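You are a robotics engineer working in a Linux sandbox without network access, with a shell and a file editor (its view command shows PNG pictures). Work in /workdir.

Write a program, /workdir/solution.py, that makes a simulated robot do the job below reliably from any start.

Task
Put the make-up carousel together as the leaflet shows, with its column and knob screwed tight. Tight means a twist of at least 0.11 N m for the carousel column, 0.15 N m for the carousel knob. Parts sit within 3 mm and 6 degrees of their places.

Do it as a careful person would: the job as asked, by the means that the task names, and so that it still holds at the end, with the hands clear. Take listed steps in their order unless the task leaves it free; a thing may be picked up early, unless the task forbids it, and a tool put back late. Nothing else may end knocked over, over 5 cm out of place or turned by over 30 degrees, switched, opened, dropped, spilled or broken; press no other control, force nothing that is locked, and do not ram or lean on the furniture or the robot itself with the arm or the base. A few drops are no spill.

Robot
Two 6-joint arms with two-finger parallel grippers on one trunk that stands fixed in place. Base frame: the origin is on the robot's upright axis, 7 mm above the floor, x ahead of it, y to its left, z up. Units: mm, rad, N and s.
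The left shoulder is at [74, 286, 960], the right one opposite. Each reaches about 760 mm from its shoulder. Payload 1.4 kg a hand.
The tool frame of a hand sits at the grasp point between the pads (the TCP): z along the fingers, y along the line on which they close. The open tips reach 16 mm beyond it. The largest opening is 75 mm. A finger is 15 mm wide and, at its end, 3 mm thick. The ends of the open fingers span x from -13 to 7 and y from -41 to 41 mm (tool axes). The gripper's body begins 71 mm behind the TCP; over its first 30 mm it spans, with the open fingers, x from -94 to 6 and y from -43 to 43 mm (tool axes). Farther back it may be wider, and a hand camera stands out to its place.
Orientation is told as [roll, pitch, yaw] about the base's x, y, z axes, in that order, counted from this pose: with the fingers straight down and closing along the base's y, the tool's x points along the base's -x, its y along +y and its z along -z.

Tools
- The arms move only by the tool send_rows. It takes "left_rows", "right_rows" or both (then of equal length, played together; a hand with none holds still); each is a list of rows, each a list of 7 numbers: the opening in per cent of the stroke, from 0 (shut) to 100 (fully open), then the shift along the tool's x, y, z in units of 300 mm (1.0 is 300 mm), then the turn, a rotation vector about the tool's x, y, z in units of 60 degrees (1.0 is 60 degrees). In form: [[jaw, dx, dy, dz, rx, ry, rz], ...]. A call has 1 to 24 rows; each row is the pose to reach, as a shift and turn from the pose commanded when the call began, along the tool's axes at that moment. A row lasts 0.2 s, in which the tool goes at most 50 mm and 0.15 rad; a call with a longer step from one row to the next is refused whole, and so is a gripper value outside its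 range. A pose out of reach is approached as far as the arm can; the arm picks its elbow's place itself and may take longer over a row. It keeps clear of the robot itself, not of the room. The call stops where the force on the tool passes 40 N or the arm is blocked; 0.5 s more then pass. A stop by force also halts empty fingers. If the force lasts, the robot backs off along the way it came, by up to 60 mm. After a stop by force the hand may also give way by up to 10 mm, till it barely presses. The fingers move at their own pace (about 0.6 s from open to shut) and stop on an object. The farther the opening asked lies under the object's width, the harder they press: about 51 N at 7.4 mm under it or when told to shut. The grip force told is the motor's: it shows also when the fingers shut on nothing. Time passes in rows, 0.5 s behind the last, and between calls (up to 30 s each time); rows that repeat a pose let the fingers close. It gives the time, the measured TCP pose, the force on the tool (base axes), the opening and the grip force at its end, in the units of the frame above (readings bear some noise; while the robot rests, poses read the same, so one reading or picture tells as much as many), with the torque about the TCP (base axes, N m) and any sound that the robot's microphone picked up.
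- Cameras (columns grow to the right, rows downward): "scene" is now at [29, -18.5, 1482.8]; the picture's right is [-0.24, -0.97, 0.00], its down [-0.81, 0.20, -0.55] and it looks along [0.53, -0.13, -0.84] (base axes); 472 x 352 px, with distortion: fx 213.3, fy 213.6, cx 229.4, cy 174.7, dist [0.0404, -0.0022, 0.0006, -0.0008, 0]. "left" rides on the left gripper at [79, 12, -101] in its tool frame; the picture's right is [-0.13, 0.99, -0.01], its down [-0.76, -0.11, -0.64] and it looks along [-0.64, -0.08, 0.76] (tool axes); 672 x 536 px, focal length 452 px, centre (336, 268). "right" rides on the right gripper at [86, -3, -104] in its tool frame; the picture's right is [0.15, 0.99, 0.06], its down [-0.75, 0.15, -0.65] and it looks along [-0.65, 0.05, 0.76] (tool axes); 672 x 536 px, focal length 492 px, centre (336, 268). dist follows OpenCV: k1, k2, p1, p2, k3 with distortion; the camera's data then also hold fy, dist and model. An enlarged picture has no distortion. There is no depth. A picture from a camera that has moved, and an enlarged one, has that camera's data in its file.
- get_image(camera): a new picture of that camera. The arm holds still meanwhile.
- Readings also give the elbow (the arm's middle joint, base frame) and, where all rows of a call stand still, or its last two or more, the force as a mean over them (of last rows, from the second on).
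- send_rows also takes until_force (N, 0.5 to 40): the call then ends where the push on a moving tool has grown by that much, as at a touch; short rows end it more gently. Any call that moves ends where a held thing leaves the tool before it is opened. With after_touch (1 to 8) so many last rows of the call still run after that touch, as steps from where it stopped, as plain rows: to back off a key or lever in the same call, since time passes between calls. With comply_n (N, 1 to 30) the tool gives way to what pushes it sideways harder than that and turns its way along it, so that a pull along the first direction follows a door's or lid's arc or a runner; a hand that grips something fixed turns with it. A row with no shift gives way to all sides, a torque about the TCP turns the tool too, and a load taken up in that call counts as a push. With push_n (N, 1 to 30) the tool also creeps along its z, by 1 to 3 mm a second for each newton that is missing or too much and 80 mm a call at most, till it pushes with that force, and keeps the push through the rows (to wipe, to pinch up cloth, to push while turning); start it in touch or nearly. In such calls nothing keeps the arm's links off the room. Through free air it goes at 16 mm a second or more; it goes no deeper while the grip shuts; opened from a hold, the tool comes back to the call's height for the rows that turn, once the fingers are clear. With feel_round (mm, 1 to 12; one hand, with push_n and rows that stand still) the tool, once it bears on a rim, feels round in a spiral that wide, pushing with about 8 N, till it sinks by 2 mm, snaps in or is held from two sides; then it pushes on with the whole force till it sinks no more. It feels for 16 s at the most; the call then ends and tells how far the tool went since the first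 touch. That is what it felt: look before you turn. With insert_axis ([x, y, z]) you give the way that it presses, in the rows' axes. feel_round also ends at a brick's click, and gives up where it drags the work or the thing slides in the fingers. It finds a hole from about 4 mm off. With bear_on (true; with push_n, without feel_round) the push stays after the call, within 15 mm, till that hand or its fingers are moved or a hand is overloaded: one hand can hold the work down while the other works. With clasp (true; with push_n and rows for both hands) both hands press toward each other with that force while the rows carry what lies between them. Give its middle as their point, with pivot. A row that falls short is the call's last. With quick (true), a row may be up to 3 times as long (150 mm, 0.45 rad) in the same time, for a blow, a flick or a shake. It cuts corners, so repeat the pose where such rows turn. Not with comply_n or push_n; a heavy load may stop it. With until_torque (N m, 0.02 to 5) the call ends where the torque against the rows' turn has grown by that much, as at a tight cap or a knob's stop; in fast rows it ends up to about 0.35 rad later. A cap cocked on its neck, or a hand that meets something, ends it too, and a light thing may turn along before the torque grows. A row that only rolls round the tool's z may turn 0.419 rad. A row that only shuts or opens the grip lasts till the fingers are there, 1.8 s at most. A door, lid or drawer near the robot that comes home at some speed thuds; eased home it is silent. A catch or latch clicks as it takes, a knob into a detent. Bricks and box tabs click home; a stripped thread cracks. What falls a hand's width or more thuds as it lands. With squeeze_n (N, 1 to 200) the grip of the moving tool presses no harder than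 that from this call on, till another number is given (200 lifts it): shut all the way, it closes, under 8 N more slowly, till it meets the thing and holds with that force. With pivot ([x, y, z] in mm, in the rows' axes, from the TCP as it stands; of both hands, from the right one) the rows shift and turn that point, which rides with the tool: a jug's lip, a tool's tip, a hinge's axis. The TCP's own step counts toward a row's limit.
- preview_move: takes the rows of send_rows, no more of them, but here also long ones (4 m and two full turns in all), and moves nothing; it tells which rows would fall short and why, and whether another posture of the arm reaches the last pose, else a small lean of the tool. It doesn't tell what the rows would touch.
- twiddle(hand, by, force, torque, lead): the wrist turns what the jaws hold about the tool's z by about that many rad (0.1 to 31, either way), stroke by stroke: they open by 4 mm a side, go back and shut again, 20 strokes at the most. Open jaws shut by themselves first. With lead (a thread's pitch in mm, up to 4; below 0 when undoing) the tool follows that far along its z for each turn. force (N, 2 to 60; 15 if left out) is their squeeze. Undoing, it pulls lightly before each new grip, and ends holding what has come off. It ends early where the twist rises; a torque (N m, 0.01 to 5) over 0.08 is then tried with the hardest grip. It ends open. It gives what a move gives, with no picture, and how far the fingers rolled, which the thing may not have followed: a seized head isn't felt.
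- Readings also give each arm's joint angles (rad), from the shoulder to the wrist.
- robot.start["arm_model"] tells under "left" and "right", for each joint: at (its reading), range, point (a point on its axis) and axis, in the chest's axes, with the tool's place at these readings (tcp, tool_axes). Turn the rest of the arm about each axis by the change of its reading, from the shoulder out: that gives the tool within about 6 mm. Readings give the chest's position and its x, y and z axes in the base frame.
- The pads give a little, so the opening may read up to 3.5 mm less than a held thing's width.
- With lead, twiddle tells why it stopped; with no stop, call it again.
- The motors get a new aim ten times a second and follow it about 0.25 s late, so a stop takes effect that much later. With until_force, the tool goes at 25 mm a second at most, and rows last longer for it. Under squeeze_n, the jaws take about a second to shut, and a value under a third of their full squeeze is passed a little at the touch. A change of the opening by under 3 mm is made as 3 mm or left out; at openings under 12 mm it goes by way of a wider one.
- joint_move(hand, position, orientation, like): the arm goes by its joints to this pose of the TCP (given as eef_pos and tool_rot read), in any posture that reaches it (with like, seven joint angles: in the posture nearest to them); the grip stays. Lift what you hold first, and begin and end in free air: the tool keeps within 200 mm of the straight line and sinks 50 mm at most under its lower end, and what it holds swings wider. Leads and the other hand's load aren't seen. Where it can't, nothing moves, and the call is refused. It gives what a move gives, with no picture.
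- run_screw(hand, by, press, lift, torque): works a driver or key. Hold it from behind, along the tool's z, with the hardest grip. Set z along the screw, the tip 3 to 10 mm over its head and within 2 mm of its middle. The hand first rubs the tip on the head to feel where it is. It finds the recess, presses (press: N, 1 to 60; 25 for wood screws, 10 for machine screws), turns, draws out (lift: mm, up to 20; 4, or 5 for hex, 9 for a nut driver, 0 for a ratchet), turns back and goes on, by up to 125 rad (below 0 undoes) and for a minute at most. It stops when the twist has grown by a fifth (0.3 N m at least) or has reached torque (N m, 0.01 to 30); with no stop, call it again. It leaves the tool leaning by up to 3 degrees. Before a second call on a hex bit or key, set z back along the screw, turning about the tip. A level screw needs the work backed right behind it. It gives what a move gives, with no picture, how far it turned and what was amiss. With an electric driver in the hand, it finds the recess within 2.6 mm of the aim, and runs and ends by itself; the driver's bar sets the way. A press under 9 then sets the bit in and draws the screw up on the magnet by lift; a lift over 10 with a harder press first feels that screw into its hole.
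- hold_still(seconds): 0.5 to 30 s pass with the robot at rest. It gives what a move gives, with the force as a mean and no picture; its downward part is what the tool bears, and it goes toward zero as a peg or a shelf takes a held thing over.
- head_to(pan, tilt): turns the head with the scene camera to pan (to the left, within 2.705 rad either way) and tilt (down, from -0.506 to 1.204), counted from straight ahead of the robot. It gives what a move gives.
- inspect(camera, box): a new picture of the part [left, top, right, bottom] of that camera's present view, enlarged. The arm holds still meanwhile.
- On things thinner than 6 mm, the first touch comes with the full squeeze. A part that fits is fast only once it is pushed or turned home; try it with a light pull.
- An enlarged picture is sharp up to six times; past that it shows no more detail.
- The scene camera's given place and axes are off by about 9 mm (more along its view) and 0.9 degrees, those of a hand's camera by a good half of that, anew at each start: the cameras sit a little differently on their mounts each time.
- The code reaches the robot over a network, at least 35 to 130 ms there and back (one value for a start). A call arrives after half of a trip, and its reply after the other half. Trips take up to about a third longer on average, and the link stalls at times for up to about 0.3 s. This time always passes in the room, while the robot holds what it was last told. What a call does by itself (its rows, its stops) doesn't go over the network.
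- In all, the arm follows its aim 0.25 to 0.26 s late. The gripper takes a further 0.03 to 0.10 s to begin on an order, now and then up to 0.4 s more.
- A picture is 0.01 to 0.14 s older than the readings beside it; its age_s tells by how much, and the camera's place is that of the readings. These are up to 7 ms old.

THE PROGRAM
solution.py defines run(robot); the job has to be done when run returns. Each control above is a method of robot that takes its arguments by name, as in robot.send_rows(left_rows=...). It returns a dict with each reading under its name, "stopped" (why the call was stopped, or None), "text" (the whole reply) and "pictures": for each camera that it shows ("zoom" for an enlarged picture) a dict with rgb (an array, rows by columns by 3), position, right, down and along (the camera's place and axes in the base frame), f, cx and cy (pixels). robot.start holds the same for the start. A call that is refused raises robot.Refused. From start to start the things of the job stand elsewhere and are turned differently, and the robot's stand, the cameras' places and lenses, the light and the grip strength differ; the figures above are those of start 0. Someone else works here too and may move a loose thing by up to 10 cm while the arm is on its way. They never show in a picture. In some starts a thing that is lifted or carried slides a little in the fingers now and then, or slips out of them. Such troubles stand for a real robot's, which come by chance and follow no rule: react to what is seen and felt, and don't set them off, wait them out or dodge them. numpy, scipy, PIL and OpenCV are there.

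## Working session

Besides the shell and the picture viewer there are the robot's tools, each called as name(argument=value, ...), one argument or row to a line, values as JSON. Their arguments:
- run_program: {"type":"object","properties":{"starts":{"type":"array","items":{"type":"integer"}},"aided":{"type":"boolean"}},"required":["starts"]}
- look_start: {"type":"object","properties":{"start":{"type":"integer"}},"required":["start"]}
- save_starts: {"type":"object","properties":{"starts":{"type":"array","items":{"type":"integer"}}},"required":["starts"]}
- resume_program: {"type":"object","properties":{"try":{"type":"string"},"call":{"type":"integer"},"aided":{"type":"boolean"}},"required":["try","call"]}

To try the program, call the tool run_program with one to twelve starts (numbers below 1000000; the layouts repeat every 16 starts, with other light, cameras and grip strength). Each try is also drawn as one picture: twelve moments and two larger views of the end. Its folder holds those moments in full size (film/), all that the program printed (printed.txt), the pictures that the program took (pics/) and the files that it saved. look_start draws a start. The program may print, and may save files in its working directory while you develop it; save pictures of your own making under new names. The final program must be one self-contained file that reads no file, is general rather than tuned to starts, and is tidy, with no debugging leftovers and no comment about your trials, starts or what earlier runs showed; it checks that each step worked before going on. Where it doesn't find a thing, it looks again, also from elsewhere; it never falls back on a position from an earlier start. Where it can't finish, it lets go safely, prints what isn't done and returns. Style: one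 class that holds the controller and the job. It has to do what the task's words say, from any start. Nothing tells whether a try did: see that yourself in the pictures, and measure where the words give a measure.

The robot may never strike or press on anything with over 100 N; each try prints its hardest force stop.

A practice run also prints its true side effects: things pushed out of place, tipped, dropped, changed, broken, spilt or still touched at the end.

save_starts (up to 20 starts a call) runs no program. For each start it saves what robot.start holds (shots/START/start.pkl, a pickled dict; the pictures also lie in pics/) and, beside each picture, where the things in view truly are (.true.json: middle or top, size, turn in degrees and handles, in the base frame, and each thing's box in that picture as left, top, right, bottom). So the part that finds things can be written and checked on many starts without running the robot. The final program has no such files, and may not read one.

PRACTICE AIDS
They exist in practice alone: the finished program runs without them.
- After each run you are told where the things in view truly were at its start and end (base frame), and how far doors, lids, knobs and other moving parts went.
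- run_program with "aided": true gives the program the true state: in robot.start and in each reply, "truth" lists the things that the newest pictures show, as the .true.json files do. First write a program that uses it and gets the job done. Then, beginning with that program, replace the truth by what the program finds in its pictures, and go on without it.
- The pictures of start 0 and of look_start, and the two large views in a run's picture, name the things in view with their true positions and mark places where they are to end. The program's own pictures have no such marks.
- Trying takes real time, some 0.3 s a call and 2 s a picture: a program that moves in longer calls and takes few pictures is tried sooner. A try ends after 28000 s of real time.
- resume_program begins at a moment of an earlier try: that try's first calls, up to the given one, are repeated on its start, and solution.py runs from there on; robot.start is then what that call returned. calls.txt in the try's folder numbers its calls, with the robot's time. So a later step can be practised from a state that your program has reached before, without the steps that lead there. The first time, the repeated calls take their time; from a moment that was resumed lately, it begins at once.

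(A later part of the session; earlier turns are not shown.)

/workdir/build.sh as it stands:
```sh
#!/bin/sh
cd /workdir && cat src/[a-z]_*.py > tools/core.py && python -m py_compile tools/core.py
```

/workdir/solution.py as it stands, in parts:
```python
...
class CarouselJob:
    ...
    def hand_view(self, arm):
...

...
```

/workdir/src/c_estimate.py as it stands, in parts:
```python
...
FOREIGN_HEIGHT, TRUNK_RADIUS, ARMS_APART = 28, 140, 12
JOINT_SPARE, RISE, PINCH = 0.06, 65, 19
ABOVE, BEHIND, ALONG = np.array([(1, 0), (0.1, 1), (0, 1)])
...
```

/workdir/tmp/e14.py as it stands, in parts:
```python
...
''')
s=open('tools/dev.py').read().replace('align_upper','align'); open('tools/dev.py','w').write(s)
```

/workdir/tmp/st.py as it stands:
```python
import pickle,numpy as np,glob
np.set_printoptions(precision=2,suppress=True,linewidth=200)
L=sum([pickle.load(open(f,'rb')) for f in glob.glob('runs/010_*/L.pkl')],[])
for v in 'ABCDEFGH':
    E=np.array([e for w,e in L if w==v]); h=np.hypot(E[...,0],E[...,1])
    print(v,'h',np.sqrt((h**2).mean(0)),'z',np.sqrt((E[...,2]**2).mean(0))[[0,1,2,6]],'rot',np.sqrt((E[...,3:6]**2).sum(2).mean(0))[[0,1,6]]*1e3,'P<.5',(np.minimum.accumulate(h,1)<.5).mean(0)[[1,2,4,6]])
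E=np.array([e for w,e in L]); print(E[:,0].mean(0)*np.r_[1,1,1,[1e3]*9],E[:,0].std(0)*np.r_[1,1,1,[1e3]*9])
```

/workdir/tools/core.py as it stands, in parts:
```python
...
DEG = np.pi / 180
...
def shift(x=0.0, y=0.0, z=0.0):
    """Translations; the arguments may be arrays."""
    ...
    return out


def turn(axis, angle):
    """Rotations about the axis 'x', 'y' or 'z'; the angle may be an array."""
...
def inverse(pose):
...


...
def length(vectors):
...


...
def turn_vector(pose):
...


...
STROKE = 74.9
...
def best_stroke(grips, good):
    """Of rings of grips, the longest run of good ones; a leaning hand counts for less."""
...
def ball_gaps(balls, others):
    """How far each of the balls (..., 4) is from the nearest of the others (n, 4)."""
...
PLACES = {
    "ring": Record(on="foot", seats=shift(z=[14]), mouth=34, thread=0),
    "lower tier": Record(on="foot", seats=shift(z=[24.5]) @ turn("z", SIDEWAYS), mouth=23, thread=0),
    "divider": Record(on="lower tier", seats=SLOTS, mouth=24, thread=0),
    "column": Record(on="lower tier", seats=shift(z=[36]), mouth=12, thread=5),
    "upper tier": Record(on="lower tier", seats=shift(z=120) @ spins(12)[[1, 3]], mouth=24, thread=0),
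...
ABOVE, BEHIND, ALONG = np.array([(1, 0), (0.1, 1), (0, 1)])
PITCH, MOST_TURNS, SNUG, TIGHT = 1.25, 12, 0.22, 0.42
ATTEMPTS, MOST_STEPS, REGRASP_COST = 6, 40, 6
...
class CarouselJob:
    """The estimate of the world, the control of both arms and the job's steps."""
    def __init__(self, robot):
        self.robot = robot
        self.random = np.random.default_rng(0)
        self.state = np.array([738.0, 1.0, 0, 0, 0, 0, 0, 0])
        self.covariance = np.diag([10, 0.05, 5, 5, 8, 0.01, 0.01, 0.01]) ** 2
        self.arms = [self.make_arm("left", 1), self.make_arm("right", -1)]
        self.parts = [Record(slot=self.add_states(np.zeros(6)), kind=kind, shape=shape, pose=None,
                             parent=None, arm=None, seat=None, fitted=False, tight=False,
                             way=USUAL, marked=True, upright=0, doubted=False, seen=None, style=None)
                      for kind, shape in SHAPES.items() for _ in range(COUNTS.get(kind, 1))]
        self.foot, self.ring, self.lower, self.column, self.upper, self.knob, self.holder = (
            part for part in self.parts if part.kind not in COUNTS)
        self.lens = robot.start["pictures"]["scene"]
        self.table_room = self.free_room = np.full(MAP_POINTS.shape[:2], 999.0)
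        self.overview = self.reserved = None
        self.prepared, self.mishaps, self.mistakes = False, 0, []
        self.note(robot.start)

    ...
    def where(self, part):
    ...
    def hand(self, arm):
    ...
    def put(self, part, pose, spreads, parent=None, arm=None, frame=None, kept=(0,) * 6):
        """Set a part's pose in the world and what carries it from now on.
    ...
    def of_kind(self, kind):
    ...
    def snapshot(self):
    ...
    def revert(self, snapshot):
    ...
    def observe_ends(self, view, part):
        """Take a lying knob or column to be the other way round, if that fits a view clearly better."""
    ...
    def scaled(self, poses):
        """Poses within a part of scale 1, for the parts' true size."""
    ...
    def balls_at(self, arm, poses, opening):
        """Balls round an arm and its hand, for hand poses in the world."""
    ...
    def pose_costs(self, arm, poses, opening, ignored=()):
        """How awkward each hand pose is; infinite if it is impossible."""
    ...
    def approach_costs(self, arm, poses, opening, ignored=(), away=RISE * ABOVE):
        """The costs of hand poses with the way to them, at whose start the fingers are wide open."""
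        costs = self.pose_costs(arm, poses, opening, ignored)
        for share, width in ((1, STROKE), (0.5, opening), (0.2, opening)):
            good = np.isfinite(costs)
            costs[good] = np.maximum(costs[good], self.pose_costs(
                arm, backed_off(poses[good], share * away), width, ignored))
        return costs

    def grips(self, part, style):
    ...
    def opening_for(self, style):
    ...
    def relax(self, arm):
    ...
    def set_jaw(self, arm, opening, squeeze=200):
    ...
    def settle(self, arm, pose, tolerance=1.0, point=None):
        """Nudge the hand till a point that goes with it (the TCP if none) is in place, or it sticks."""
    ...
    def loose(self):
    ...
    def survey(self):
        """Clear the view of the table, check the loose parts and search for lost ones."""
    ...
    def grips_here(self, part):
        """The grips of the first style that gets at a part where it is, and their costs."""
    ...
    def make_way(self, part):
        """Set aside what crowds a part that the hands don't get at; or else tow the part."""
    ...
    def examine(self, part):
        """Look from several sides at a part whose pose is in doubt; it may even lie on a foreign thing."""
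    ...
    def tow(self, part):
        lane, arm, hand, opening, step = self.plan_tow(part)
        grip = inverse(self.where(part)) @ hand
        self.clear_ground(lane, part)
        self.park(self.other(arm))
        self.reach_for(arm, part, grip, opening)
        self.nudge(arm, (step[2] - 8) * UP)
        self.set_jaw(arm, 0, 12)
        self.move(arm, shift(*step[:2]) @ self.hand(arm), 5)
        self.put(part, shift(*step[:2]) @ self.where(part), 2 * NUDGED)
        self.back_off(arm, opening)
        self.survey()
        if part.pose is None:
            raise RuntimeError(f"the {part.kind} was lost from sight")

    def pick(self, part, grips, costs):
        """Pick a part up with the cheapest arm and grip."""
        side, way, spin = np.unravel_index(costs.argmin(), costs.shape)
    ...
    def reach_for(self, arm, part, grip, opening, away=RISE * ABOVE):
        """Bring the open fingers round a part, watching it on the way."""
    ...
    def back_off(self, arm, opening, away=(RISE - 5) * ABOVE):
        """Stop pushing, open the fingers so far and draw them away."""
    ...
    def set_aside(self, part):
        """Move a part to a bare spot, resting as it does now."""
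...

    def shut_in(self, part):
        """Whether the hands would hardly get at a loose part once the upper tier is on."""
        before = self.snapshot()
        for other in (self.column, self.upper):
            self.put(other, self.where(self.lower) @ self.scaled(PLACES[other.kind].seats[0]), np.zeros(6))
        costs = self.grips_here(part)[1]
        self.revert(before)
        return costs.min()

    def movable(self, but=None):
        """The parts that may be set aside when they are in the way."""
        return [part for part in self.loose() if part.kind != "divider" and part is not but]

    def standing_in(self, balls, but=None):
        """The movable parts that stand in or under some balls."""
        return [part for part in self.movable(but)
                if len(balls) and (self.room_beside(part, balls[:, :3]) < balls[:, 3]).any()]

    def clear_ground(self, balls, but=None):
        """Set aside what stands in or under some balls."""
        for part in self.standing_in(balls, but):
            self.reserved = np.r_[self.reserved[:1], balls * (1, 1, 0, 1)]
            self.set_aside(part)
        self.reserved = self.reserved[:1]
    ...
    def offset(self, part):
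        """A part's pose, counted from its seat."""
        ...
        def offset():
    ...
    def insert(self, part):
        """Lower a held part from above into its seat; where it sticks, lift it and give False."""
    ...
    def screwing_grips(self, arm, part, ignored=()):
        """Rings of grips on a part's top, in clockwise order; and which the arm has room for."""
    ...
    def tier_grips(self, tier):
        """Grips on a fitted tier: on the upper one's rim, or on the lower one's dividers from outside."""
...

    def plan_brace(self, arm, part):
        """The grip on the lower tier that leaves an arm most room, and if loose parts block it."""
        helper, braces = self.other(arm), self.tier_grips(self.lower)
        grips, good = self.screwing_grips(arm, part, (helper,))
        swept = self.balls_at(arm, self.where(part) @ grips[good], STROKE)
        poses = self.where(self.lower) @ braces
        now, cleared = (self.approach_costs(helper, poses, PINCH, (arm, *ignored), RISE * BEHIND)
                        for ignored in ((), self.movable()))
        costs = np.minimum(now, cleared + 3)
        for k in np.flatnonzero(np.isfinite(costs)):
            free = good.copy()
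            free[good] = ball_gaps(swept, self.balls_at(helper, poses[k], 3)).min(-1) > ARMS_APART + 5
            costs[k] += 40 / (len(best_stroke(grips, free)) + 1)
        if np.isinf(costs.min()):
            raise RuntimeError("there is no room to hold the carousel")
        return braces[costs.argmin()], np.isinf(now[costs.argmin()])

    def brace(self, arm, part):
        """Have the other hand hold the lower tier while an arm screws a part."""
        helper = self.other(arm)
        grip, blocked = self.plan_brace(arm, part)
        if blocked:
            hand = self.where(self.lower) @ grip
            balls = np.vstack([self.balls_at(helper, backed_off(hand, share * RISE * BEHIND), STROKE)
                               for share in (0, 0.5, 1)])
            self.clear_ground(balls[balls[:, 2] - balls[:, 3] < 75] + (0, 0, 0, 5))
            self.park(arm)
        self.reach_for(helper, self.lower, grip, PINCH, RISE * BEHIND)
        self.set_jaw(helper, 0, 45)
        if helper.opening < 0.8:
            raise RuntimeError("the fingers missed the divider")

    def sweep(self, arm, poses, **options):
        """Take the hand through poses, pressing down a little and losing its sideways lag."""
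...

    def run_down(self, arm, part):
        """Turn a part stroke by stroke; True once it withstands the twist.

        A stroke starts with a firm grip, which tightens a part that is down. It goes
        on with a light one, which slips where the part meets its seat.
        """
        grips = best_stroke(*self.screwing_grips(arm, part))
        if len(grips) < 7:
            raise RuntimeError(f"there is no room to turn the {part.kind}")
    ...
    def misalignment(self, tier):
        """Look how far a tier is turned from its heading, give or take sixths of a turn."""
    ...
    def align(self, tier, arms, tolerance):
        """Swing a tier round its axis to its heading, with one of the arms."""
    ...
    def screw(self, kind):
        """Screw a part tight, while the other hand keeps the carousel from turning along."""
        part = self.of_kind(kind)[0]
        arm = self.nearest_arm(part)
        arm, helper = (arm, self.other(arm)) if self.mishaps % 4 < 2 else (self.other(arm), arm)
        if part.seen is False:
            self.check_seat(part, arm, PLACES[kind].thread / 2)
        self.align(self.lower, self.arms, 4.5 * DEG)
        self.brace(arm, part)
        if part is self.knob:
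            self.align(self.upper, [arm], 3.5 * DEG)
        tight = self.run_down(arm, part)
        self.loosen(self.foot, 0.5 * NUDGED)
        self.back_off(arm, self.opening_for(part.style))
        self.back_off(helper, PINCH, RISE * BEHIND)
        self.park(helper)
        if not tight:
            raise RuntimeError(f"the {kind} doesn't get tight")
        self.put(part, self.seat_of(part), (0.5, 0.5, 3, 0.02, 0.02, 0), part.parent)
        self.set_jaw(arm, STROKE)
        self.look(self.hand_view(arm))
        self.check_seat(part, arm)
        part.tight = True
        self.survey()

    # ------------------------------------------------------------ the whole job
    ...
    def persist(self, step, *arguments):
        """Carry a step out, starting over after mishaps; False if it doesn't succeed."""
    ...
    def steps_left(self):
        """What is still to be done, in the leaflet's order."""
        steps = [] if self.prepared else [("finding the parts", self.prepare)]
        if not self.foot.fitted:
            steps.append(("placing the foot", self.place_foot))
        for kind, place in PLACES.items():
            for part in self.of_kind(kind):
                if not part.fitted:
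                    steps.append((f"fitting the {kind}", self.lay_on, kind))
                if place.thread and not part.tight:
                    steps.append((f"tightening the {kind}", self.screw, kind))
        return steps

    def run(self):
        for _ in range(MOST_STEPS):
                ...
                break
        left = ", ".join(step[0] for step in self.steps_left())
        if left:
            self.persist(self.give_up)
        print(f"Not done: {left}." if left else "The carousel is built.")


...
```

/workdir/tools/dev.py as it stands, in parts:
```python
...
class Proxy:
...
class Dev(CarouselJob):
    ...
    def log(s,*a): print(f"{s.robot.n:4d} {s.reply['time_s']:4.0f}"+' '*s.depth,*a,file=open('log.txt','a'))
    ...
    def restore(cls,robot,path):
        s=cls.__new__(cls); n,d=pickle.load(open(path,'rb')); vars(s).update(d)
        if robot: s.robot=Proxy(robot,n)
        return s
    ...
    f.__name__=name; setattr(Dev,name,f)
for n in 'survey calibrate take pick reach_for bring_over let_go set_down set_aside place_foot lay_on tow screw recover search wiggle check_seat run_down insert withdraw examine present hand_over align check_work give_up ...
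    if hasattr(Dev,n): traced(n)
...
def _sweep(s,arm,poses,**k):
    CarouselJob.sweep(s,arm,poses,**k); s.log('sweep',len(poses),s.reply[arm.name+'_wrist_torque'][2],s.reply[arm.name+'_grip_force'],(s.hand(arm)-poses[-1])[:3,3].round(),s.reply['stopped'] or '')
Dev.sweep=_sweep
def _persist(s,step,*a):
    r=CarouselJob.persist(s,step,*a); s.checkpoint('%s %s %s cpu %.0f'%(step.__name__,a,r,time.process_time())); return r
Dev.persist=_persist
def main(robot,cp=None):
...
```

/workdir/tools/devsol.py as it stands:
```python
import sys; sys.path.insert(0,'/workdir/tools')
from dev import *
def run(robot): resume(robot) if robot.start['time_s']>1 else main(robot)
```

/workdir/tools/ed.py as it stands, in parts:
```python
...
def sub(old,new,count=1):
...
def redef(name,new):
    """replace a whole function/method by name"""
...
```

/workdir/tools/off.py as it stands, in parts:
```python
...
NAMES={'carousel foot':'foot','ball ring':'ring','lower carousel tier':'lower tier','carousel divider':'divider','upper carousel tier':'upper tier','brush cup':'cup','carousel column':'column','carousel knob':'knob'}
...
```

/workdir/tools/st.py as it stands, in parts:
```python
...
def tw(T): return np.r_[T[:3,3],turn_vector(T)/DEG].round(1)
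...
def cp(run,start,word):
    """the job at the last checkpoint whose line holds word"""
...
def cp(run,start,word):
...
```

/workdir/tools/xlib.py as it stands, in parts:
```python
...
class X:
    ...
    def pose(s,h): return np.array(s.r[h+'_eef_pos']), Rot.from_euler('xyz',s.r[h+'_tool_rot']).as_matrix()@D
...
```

```bash
cd /workdir && python - <<'E'
import sys; sys.path.insert(0,'tools')
from ed import *
# towing: the whole stroke and the lift from it
sub('''            good = np.isfinite(costs)
            for share in (0.3, 0.6, 1):
                costs[good] += 0.3 * self.pose_costs(arm, shift(*share * stroke) @ hands[good], opening,
                                                     (self.other(arm), part, *ignored))
''','''            for share, way_costs in (*((k / 5, self.pose_costs) for k in range(1, 5)), (1, self.approach_costs)):
                good = np.isfinite(costs)
                costs[good] += 0.2 * way_costs(arm, shift(*share * stroke) @ hands[good], opening,
                                               (self.other(arm), part, *ignored))
''')
sub('''            for share, way_costs in (*((k / 5, self.pose_costs) for k in range(1, 5)), (1, self.approach_costs)):
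                good = np.isfinite(costs)
                costs[good] += 0.2 * way_costs(arm, shift(*share * stroke) @ hands[good], opening,
                                               (self.other(arm), part, *ignored))
''','''            for share in (0.25, 0.5, 0.75, 1):
                good = np.isfinite(costs)
                costs[good] += 0.25 * (self.pose_costs if share < 1 else self.approach_costs)(
                    arm, shift(*share * stroke) @ hands[good], opening, (self.other(arm), part, *ignored))
''')
redef('shut_in','''    def shut_in(self, part):
        """Whether the hands wouldn't get at a loose part once the upper tier is on."""
        before = self.snapshot()
        for other in (self.column, self.upper):
            self.put(other, self.where(self.lower) @ self.scaled(PLACES[other.kind].seats[0]), np.zeros(6))
        costs = self.grips_here(part)[1]
        self.revert(before)
        return np.isinf(costs.min())

    def gather(self):
        """Try to get the knob and the cups into the open, while the carousel is easy to reach past."""
        for _ in range(6 if self.mishaps < ATTEMPTS / 2 else 0):
            parts = [part for part in self.loose() if part.kind in ("knob", "cup") and self.shut_in(part)]
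            if not parts:
                break
            if parts[0].doubted:
                self.examine(parts[0])
            elif np.isinf(self.grips_here(parts[0])[1].min()):
                self.make_way(parts[0])
            else:
                self.set_aside(parts[0])
        self.gathered = True
''')
sub('''        self.prepared, self.mishaps, self.mistakes = False, 0, []
''','''        self.prepared = self.gathered = self.askew = False
        self.mishaps, self.mistakes = 0, []
''')
sub('''        for kind, place in PLACES.items():
            for part in self.of_kind(kind):
''','''        for kind, place in PLACES.items():
            if kind == "column" and not self.gathered:
                steps.append(("bringing the last parts near", self.gather))
            for part in self.of_kind(kind):
''')
redef('run_down','''    def reach_to_turn(self, arm, part, sense=1):
        """Bring the fingers round a part's top; gives the grips of a stroke, clockwise for sense 1."""
        grips = best_stroke(*self.screwing_grips(arm, part))[::sense]
        if len(grips) < 7:
            raise RuntimeError(f"there is no room to turn the {part.kind}")
        self.reach_for(arm, part, grips[0], self.opening_for(part.style), 45 * ABOVE)
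        return grips

    def slacken(self, arm, part):
        """Undo a tight part by up to a third of a turn."""
        grips = self.reach_to_turn(arm, part, -1)
        self.set_jaw(arm, 0)
        self.sweep(arm, self.where(part) @ grips[:17])
        self.back_off(arm, self.opening_for(part.style))

    def run_down(self, arm, part, thread):
        """Turn a part down so much thread, stroke by stroke; True once it withstands the twist.

        A stroke starts with a firm grip, which tightens a part that is down. It goes
        on with a light one, which slips where the part meets its seat.
        """
        grips = self.reach_to_turn(arm, part)
        for turns in np.arange(0, MOST_TURNS, (len(grips) - 1) / 48):
            height = max(thread - PITCH * turns, 0)
            poses = shift(z=height - self.offset(part)[2, 3]) @ self.where(part) @ grips
            self.settle(arm, poses[0], 1.5)
            self.set_jaw(arm, 0)
            if arm.opening < 0.7 * part.style.width:
                raise RuntimeError(f"the fingers missed the {part.kind}")
            for step in range(1, 6):
                self.sweep(arm, poses[[step, step]])
                twist = self.reply[arm.name + "_wrist_torque"][2]
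                if twist < SNUG and step > 1:
                    break
                if twist > TIGHT or step == 5:
                    return True
            self.sweep(arm, poses[step:], squeeze_n=10)
            self.relax(arm)
            self.set_jaw(arm, self.opening_for(part.style))
            reached = length(turn_vector(inverse(poses) @ self.hand(arm))).argmin()
            self.sweep(arm, poses[reached::-1])
        return False
''')
sub('''        if part is self.knob:
            self.align(self.upper, [arm], 3.5 * DEG)
        tight = self.run_down(arm, part)
''','''        if self.askew:
            self.slacken(arm, part)
        if part is self.knob:
            self.align(self.upper, [arm], 3.5 * DEG)
        tight = self.run_down(arm, part, 0 if self.askew else PLACES[kind].thread)
''')
sub('''        part.tight = True
        self.survey()
''','''        self.survey()
        self.askew = part is self.knob and abs(self.misalignment(self.upper)) > 5.5 * DEG
        if self.askew and self.mishaps < ATTEMPTS / 2:
            raise RuntimeError("the upper tier is clamped out of line")
        part.tight = True
''')
sub('''        left = ", ".join(step[0] for step in self.steps_left())
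        if left:
            self.persist(self.give_up)
        print(f"Not done: {left}." if left else "The carousel is built.")
''','''        left = [step[0] for step in self.steps_left()]
        if left:
            self.persist(self.give_up)
        if self.askew:
            left.append("lining up the tiers")
        print(f"Not done: {', '.join(left)}." if left else "The carousel is built.")
''')
s=open('tools/dev.py').read()
s=s.replace("s=cls.__new__(cls); n,d","s=cls.__new__(cls); s.gathered=s.askew=False; n,d").replace("        if robot: s.robot=Proxy(robot,n)","        s.gathered|=s.column.fitted\n        if robot: s.robot=Proxy(robot,n)")
s=s.replace("check_work give_up'","check_work give_up gather make_way slacken'")
s+='''
def _mis(s,tier):
    r=CarouselJob.misalignment(s,tier); s.log('misalignment',tier.kind,'%.1f'%(r/DEG))
    if os.path.exists('/workdir/tmp/skew') and tier is s.upper and not s.askew and sys._getframe(1).f_code.co_name=='align': r+=11*DEG
    return r
Dev.misalignment=_mis
def _ends(s,view,part):
    b=s.where(part); CarouselJob.observe_ends(s,view,part)
    if length((s.where(part)-b)[:3,3])>5: s.log('FLIPPED',part.kind)
Dev.observe_ends=_ends
'''
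open('tools/dev.py','w').write(s)
E
./build.sh; grep -n "askew" tools/core.py | cut -c1-140; for s in 136 138 128; do grep CHECKPOINT runs/043_start$s/log.txt | sed -n 10,15p | cut -c1-70; done; grep CHECKPOINT runs/044_start128/log.txt; grep CHECKPOINT runs/042_start117/log.txt | sed -n 10,11p;  grep CHECKPOINT runs/039_start101/log.txt | sed -n 10,11p
```

```text
514:    contacts. With a roll, the hand comes askew to a plate and swings it into line.
862:        self.prepared = self.gathered = self.askew = False
1373:        askew = way == PROPPED or (plate and way == TOPPLED)
1375:        resting = (8, 0.15, 0.15) if askew else (20 * lean, lean, lean)
1376:        least = SURE_FIT + 0.06 if askew else GOOD_FIT if plate else SURE_FIT
1378:        part.way, part.marked, part.upright = way, part.shape.fold <= 2 and not askew, 0 if askew else np.inf
1379:        self.put(part, pose, (3 + 3 * askew, 3, *resting, 4 * lean))
1382:        if likeness and not askew and part in (self.ring, self.column, self.knob):
1384:        good = (likeness and fit.score > least and fit.facing > 0.3 * askew and len(fit.edges) > 35 * askew
2016:            # A lying part that is pinched askew near its end rolls out of the fingers.
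2607:        if self.askew:
2611:        tight = self.run_down(arm, part, 0 if self.askew else PLACES[kind].thread)
2623:        self.askew = part is self.knob and abs(self.misalignment(self.upper)) > 5.5 * DEG
2624:        if self.askew and self.mishaps < ATTEMPTS / 2:
2739:        if self.askew:
 449  533 CHECKPOINT lay_on ('divider',) True cpu 42
 517  615 CHECKPOINT lay_on ('column',) True cpu 53
 632  815 CHECKPOINT screw ('column',) True cpu 61
 674  858 CHECKPOINT lay_on ('upper tier',) True cpu 63
 839 1077 CHECKPOINT lay_on ('knob',) True cpu 81
1004 1359 CHECKPOINT screw ('knob',) True cpu 91
 437  532 CHECKPOINT lay_on ('divider',) True cpu 37
 501  609 CHECKPOINT lay_on ('column',) True cpu 47
 595  775 CHECKPOINT screw ('column',) True cpu 54
 652  846 CHECKPOINT lay_on ('upper tier',) True cpu 59
 744  972 CHECKPOINT lay_on ('knob',) True cpu 69
 900 1252 CHECKPOINT screw ('knob',) True cpu 78
 480  597 CHECKPOINT lay_on ('divider',) True cpu 40
 541  673 CHECKPOINT lay_on ('column',) True cpu 48
 658  876 CHECKPOINT screw ('column',) True cpu 56
 695  918 CHECKPOINT lay_on ('upper tier',) True cpu 59
1024 1666 CHECKPOINT lay_on ('knob',) False cpu 236
1031 1670 CHECKPOINT give_up () True cpu 238
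 818 1078 CHECKPOINT lay_on ('knob',) True cpu 14
 992 1368 CHECKPOINT screw ('knob',) True cpu 24
1024 1407 CHECKPOINT lay_on ('cup',) True cpu 28
1056 1452 CHECKPOINT lay_on ('cup',) True cpu 31
1099 1498 CHECKPOINT lay_on ('cup',) True cpu 35
1106 1503 CHECKPOINT check_work () True cpu 37
 434  554 CHECKPOINT lay_on ('divider',) True cpu 29
 513  654 CHECKPOINT lay_on ('column',) True cpu 39
 515  602 CHECKPOINT lay_on ('divider',) True cpu 40
 612  716 CHECKPOINT lay_on ('column',) True cpu 50
```

```bash
cd /workdir && cat >> tools/dev.py <<'E'
_steps=Dev.steps_left
def _left(s):
    L=_steps(s)
    if os.path.exists('/workdir/tmp/stopat') and L and L[0][0]==open('/workdir/tmp/stopat').read().strip(): raise Exception('stop here')
    return L
Dev.steps_left=_left
E
cp tools/devsol.py solution.py; touch tmp/skew; rm -f tmp/stopat; echo /workdir/runs/044_start128/cp818.pkl /workdir/runs/043_start136/cp449.pkl /workdir/runs/043_start138/cp437.pkl /workdir/runs/039_start101/cp515.pkl /workdir/runs/043_start128/cp480.pkl > tmp/resume.txt
```

```text
(no output)
```

resume_program(
  try="044_start128",
  call=818,
  aided=true,
)

```text
start 128: the program ran to its end; ended at 1984 s after 649 calls; force stops 0; side effects: none; picture: runs/046_start128/film.png
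truly, at the start (base frame, mm): carousel foot middle [601.0, -100.0, 759.0], turned -175.0 degrees; ball ring middle [451.0, -197.0, 739.0], turned 116.0 degrees; lower carousel tier middle [639.0, 126.0, 759.0], turned 135.0 degrees; carousel divider middle [396.0, -267.0, 769.0], turned 165.0 degrees; carousel divider middle [401.0, -326.0, 769.0], turned 161.0 degrees; carousel divider middle [392.0, -351.0, 769.0], turned 167.0 degrees; carousel divider middle [390.0, -373.0, 769.0], turned 159.0 degrees; carousel divider middle [375.0, -421.0, 769.0], turned 167.0 degrees; carousel divider middle [368.0, -445.0, 769.0], turned 158.0 degrees; upper carousel tier middle [632.0, -409.0, 744.0], turned -130.0 degrees; brush cup middle [476.0, -48.0, 765.0], turned -19.0 degrees; brush cup middle [422.0, 77.0, 765.0], turned -4.0 degrees; brush cup middle [440.0, 255.0, 765.0], turned -122.0 degrees; carousel column middle [598.0, -259.0, 749.0], turned -162.0 degrees; carousel knob middle [423.0, 18.0, 748.0], turned 19.0 degrees; pink gift box right front ear middle [362.0, -744.0, 735.0], turned to -0.0 degrees (shut 90.0, open 0.0)
truly, at the end (base frame, mm): lower carousel tier middle [434.0, -123.0, 786.0], turned 144.0 degrees; carousel divider middle [386.0, -88.0, 791.0], turned 144.0 degrees; carousel divider middle [440.0, -65.0, 791.0], turned -96.0 degrees; carousel divider middle [380.0, -147.0, 791.0], turned -156.0 degrees; carousel divider middle [428.0, -182.0, 791.0], turned -95.0 degrees; upper carousel tier middle [434.0, -123.0, 900.0], turned -107.0 degrees; brush cup middle [481.0, -137.0, 926.0], turned 38.0 degrees; brush cup middle [398.0, -158.0, 926.0], turned 111.0 degrees; brush cup middle [422.0, -74.0, 926.0], turned -114.0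 degrees; carousel knob middle [434.0, -123.0, 923.0], turned -19.0 degrees; pink gift box right front ear middle [362.0, -744.0, 735.0], turned to -0.0 degrees (shut 90.0, open 0.0); boxed mascara middle [450.0, -611.0, 743.0], turned -6.0 degrees; divider holder middle [388.0, -367.0, 745.0], turned -103.0 degrees; bamboo tray middle [447.0, 643.0, 749.0], turned -51.0 degrees; pink gift box inner wall middle [479.0, -698.0, 735.0], turned to -0.0 degrees (shut 90.0, open 0.0); pink gift box right side middle [351.0, -851.0, 735.0], turned to 0.0 degrees (shut 90.0, open 0.0)
truly, parts that move: pink gift box right front ear turns from 90 (shut) to 0 (open) degrees: -0 at the start, -0 to -0 on the way, -0 at the end; pink gift box inner wall turns from 90 (shut) to 0 (open) degrees: -0 at the start, -0 to -0 on the way, -0 at the end; pink gift box wall top turns from 90 (shut) to 0 (open) degrees: -0 at the start, -0 to -0 on the way, -0 at the end; pink gift box front wall turns from 90 (shut) to 0 (open) degrees: -0 at the start, -0 to -0 on the way, -0 at the end; pink gift box right side turns from 90 (shut) to 0 (open) degrees: 0 at the start, 0 to 0 on the way, 0 at the end
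```

```bash
cd /workdir; grep -n "misalign\|slacken\|RAISE\|PRINT\|CHECKP\|run_down\| align\|TEXT" runs/046_start128/log.txt | cut -c1-160; awk '/slacken/{f=1} f{print; n++} n>45{exit}' runs/046_start128/log.txt | cut -c1-150
```

```text
2: 818 1078  align lower tier [left,right] 0.08
4: 820 1082   misalignment lower tier 0.2
32: 854 1127  align upper tier [right] 0.06
34: 855 1127   misalignment upper tier 0.5
43: 873 1154   misalignment upper tier -9.7
44: 873 1154  run_down right knob 7.50
164:1043 1439  misalignment upper tier -10.3
165:1043 1439  RAISE RuntimeError('the upper tier is clamped out of line')
166:1043 1439 PRINT Trouble: the upper tier is clamped out of line.
171:1049 1439  align lower tier [left,right] 0.08
173:1050 1439   misalignment lower tier -0.7
181:1062 1459  slacken right knob
189:1074 1478  align upper tier [right] 0.06
191:1076 1482   misalignment upper tier -11.2
200:1096 1510   misalignment upper tier 0.4
201:1096 1510  run_down right knob 0
224:1131 1559  misalignment upper tier -10.1
225:1131 1559  RAISE RuntimeError('the upper tier is clamped out of line')
226:1131 1559 PRINT Trouble: the upper tier is clamped out of line.
231:1137 1559  align lower tier [left,right] 0.08
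233:1138 1559   misalignment lower tier -1.7
240:1146 1575  slacken left knob
248:1159 1594  align upper tier [left] 0.06
250:1161 1600   misalignment upper tier 3.5
259:1183 1629   misalignment upper tier -0.3
260:1183 1629  run_down left knob 0
302:1249 1716  misalignment upper tier -11.7
303:1249 1716  RAISE RuntimeError('the upper tier is clamped out of line')
304:1249 1716 PRINT Trouble: the upper tier is clamped out of line.
309:1255 1716  align lower tier [left,right] 0.08
311:1256 1716   misalignment lower tier -2.6
318:1263 1731  slacken left knob
326:1279 1753  align upper tier [left] 0.06
328:1281 1758   misalignment upper tier 3.1
329:1281 1758  run_down left knob 0
353:1320 1806  misalignment upper tier -11.2
354:1320 1806 CHECKPOINT screw ('knob',) True cpu 39
386:1365 1856 CHECKPOINT lay_on ('cup',) True cpu 43
418:1397 1902 CHECKPOINT lay_on ('cup',) True cpu 47
434:1413 1924   TEXT heard: thud
435:1413 1924   RAISE RuntimeError('the right arm was stopped: stopped in row 9 (right hand): the held thing left the tool; the commanded pose is now the measur
436:1413 1924 PRINT Trouble: the right arm was stopped: stopped in row 9 (right hand): the held thing left the tool; the commanded pose is now the measured one.
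473:1460 1978 CHECKPOINT lay_on ('cup',) True cpu 61
477:1467 1983 CHECKPOINT check_work () True cpu 62
478:1467 1983 PRINT Not done: lining up the tiers.
1062 1459  slacken right knob
1062 1459   reach_for right knob [-3.1  0.4 40.5] 49.09 [45.  0.]
1064 1463    look r 0.6  upp64 kno64 cup63 hol60
1067 1467    settled 1 [-0.2 -0.6 -2.7] 0.8d lag [-2. -1.  4.] room 0.15
1068 1467    look r 0.2  upp60 kno58 cup65
1069 1468    settled 0 [-0.5 -0.6  2.1] 0.2d lag [-2. -0.  2.] room 0.24
1070 1469   jaw 27.8 51.2
1071 1473   sweep 17 -0.08 51.1 [-1.  1.  2.] 
1074 1478  align upper tier [right] 0.06
1076 1482   look H  low66 upp67 kno78
1076 1482   misalignment upper tier -11.2
1076 1482   reach_for right upper tier [-68.7  35.7  24.3] 19 [ 6.5 65. ]
1078 1487    look r 0.5  div53 upp63 kno63 cup56 cup70
1081 1491    settled 1 [ 0.8 -0.6  1.3] 0.4d lag [-5.  2. -2.] room 0.55
1082 1491    look r 0.4  div55 upp57 kno64 cup55 cup64
1088 1497    settled 5 [-0.7  1.2  0.5] 0.4d lag [-1. -2. -2.] room 0.64
1089 1499   jaw 3.5 12.7
1091 1501   settled 0 [-1.  -0.1  0.6] 0.2d lag [ 1. -1. -2.] room 0.64
1096 1510   look H  low63 upp67 kno78
1096 1510   misalignment upper tier 0.4
1096 1510  run_down right knob 0
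1096 1510   reach_for right knob [ 1.9 -2.4 40.5] 49.08 [45.  0.]
1098 1516    look r 0.2  upp60 kno63
1100 1518    settled 0 [ 0.7  0.5 -3. ] 0.6d lag [-2. -1.  3.] room 0.12
1101 1518    look r 0.4  upp56 kno54
1102 1520    settled 0 [ 0.4 -0.5  1.6] 0.4d lag [-2.  0.  1.] room 0.19
1102 1520   settled 0 [ 0.4 -0.5  2.7] 0.4d lag [-2.  0.  1.] room 0.19
1103 1521   jaw 27.8 51.0
1104 1522   sweep 2 0.05 50.8 [ 0. -0.  2.] 
1105 1523   sweep 2 0.0 51.2 [0. 0. 2.] 
1106 1528   sweep 17 0.11 8.6 [ 1. -1.  1.] 
1109 1534   sweep 19 -0.02 0.1 [ 1.  1. -3.] 
1110 1535   settled 1 [-0.   0.3 -2.3] 0.4d lag [-1.  0.  0.] room 0.23
1111 1536   jaw 27.5 51.1
1112 1537   sweep 2 0.24 51.1 [ 1. -0. -2.] 
1113 1538   sweep 2 0.43 50.9 [ 0. -1. -3.] 
1123 1554  look r 0.5  upp55 kno65 cup58
1123 1554  check_seat knob right
1123 1554   offset sits [ 0.2  0.4  0.7  0.2 -0.3 -0. ]
1123 1554  survey
1130 1559   look H  low54 div!8 div!6 upp73 kno77 cup78 cup70 cup64 hol53
1130 1559   look H  low65 div58 div53 div55 upp52 kno78
1131 1559  look H  low68 div50 upp67 kno77
1131 1559  misalignment upper tier -10.1
1131 1559  RAISE RuntimeError('the upper tier is clamped out of line')
1131 1559 PRINT Trouble: the upper tier is clamped out of line.
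```

```bash
cd /workdir && python - <<'E'
import sys; sys.path.insert(0,'tools')
from ed import *
sub('''    def plan_brace(self, arm, part):
        """The grip on the lower tier that leaves an arm most room, and if loose parts block it."""
        helper, braces = self.other(arm), self.tier_grips(self.lower)
''','''    def plan_brace(self, arm, part, tier):
        """The grip on a tier that leaves an arm most room, and if loose parts block it."""
        helper, braces = self.other(arm), self.tier_grips(tier)
''')
sub("poses = self.where(self.lower) @ braces","poses = self.where(tier) @ braces")
sub('''    def brace(self, arm, part):
        """Have the other hand hold the lower tier while an arm screws a part."""
        helper = self.other(arm)
        grip, blocked = self.plan_brace(arm, part)
        if blocked:
            hand = self.where(self.lower) @ grip
''','''    def brace(self, arm, part, tier):
        """Have the other hand hold a tier while an arm screws a part."""
        helper = self.other(arm)
        grip, blocked = self.plan_brace(arm, part, tier)
        if blocked:
            hand = self.where(tier) @ grip
''')
sub('''        self.reach_for(helper, self.lower, grip, PINCH, RISE * BEHIND)
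        self.set_jaw(helper, 0, 45)
        if helper.opening < 0.8:
            raise RuntimeError("the fingers missed the divider")
''','''        self.reach_for(helper, tier, grip, PINCH, RISE * BEHIND)
        self.set_jaw(helper, 0, 45)
        if helper.opening < 0.8:
            raise RuntimeError(f"the fingers have no hold on the {tier.kind}")
''')
redef('slacken','''    def slacken(self, arm):
        """Undo the knob a little, against the upper tier so that the column stays tight."""
        self.brace(arm, self.knob, self.upper)
        grips = self.reach_to_turn(arm, self.knob, -1)
        self.set_jaw(arm, 0)
        self.sweep(arm, self.where(self.knob) @ grips[:9])
        self.back_off(arm, self.opening_for(self.knob.style))
        self.back_off(self.other(arm), PINCH, RISE * BEHIND)
        self.survey()
''')
sub('''        self.align(self.lower, self.arms, 4.5 * DEG)
        self.brace(arm, part)
        if self.askew:
            self.slacken(arm, part)
''','''        if self.askew:
            self.slacken(arm)
        self.align(self.lower, self.arms, 4.5 * DEG)
        self.brace(arm, part, self.lower)
''')
E
./build.sh; cat > tmp/n3.py <<'E'
import sys,re,os; sys.path.insert(0,'/workdir/tools')
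from st import *
for run,s in ((44,128),(43,136),(43,138),(43,131),(43,124)):
    j=cp(run,s,"screw ('knob',) True"); j.upper.pose=j.upper.pose@turn('z',-10*DEG)
    for arm in j.arms:
        try:
            g,b=j.plan_brace(arm,j.knob,j.upper); h=j.other(arm)
            grips,good=j.screwing_grips(arm,j.knob,(h,)); swept=j.balls_at(arm,j.where(j.knob)@grips[good],STROKE)
            free=good.copy(); free[good]=ball_gaps(swept,j.balls_at(h,j.where(j.upper)@g,3)).min(-1)>ARMS_APART+5
            print(run,s,arm.name,len(best_stroke(grips,free)),tw(g))
        except Exception as e: print(run,s,arm.name,e)
E
python tmp/n3.py
```

```text
44 128 left 5 [ 63.2 -45.3  21.4 -66.7 115.6  31.1]
44 128 right 4 [ 15.2  76.   23.6  19.6 148.9  -5.3]
43 136 left 2 [-63.1  38.5  24.1 151.1  87.3 -13.2]
43 136 right 4 [ 41.3 -61.5  22.9 161.1  43.2 -43.2]
43 138 left 3 [ 31.9 -62.1  22.9 -41.5 155.1   7.3]
43 138 right 4 [ 29.3  63.6  21.1  36.4 136.  -13.3]
43 131 left 2 [-64.2  29.6  21.3 -71.6 124.   26.1]
43 131 right 5 [ 57.1  41.8  20.   66.7 115.6 -31.1]
43 124 left 2 [ 50.5 -50.5  23.8 -68.9 166.3   0. ]
43 124 right 4 [-65.7  29.1  20.2 -66.7 115.6  31.1]
```

```bash
cd /workdir && cp src/f_job.py tmp/f_job_slacken.py && cp src_044/f_job.py src/f_job.py && python - <<'E'
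import sys; sys.path.insert(0,'tools')
from ed import *
sub('''        for kind, place in PLACES.items():
            for part in self.of_kind(kind):
''','''        for kind, place in PLACES.items():
            if kind == "column" and not self.gathered:
                steps.append(("bringing the last parts near", self.gather))
            for part in self.of_kind(kind):
''')
sub("self.prepared = self.gathered = self.askew = False","self.prepared = self.gathered = False")
s=open('tools/dev.py').read()
s=s.replace("""s.reply['stopped'] or '')
Dev.sweep""","""s.reply['stopped'] or '')
    if os.getcwd().endswith('start147') and s.knob.fitted and len(poses)>2:
        s.robot.inspect(camera='scene',box=[100,60,380,280]); s.hand_view(arm) if 'squeeze_n' not in k else 0
        s.log('YAWS',[(NAMES.get(t['name']),t.get('yaw'),t['centre']) for t in s.robot.truth or [] if NAMES.get(t['name']) in('lower tier','upper tier','knob')])
Dev.sweep""").replace("and not s.askew ","")
open('tools/dev.py','w').write(s)
E
rm tmp/skew; ./build.sh; cp tools/devsol.py solution.py; grep -n YAWS tools/dev.py | cut -c1-60
```

```text
93:        s.log('YAWS',[(NAMES.get(t['name']),t.get('yaw'),
```

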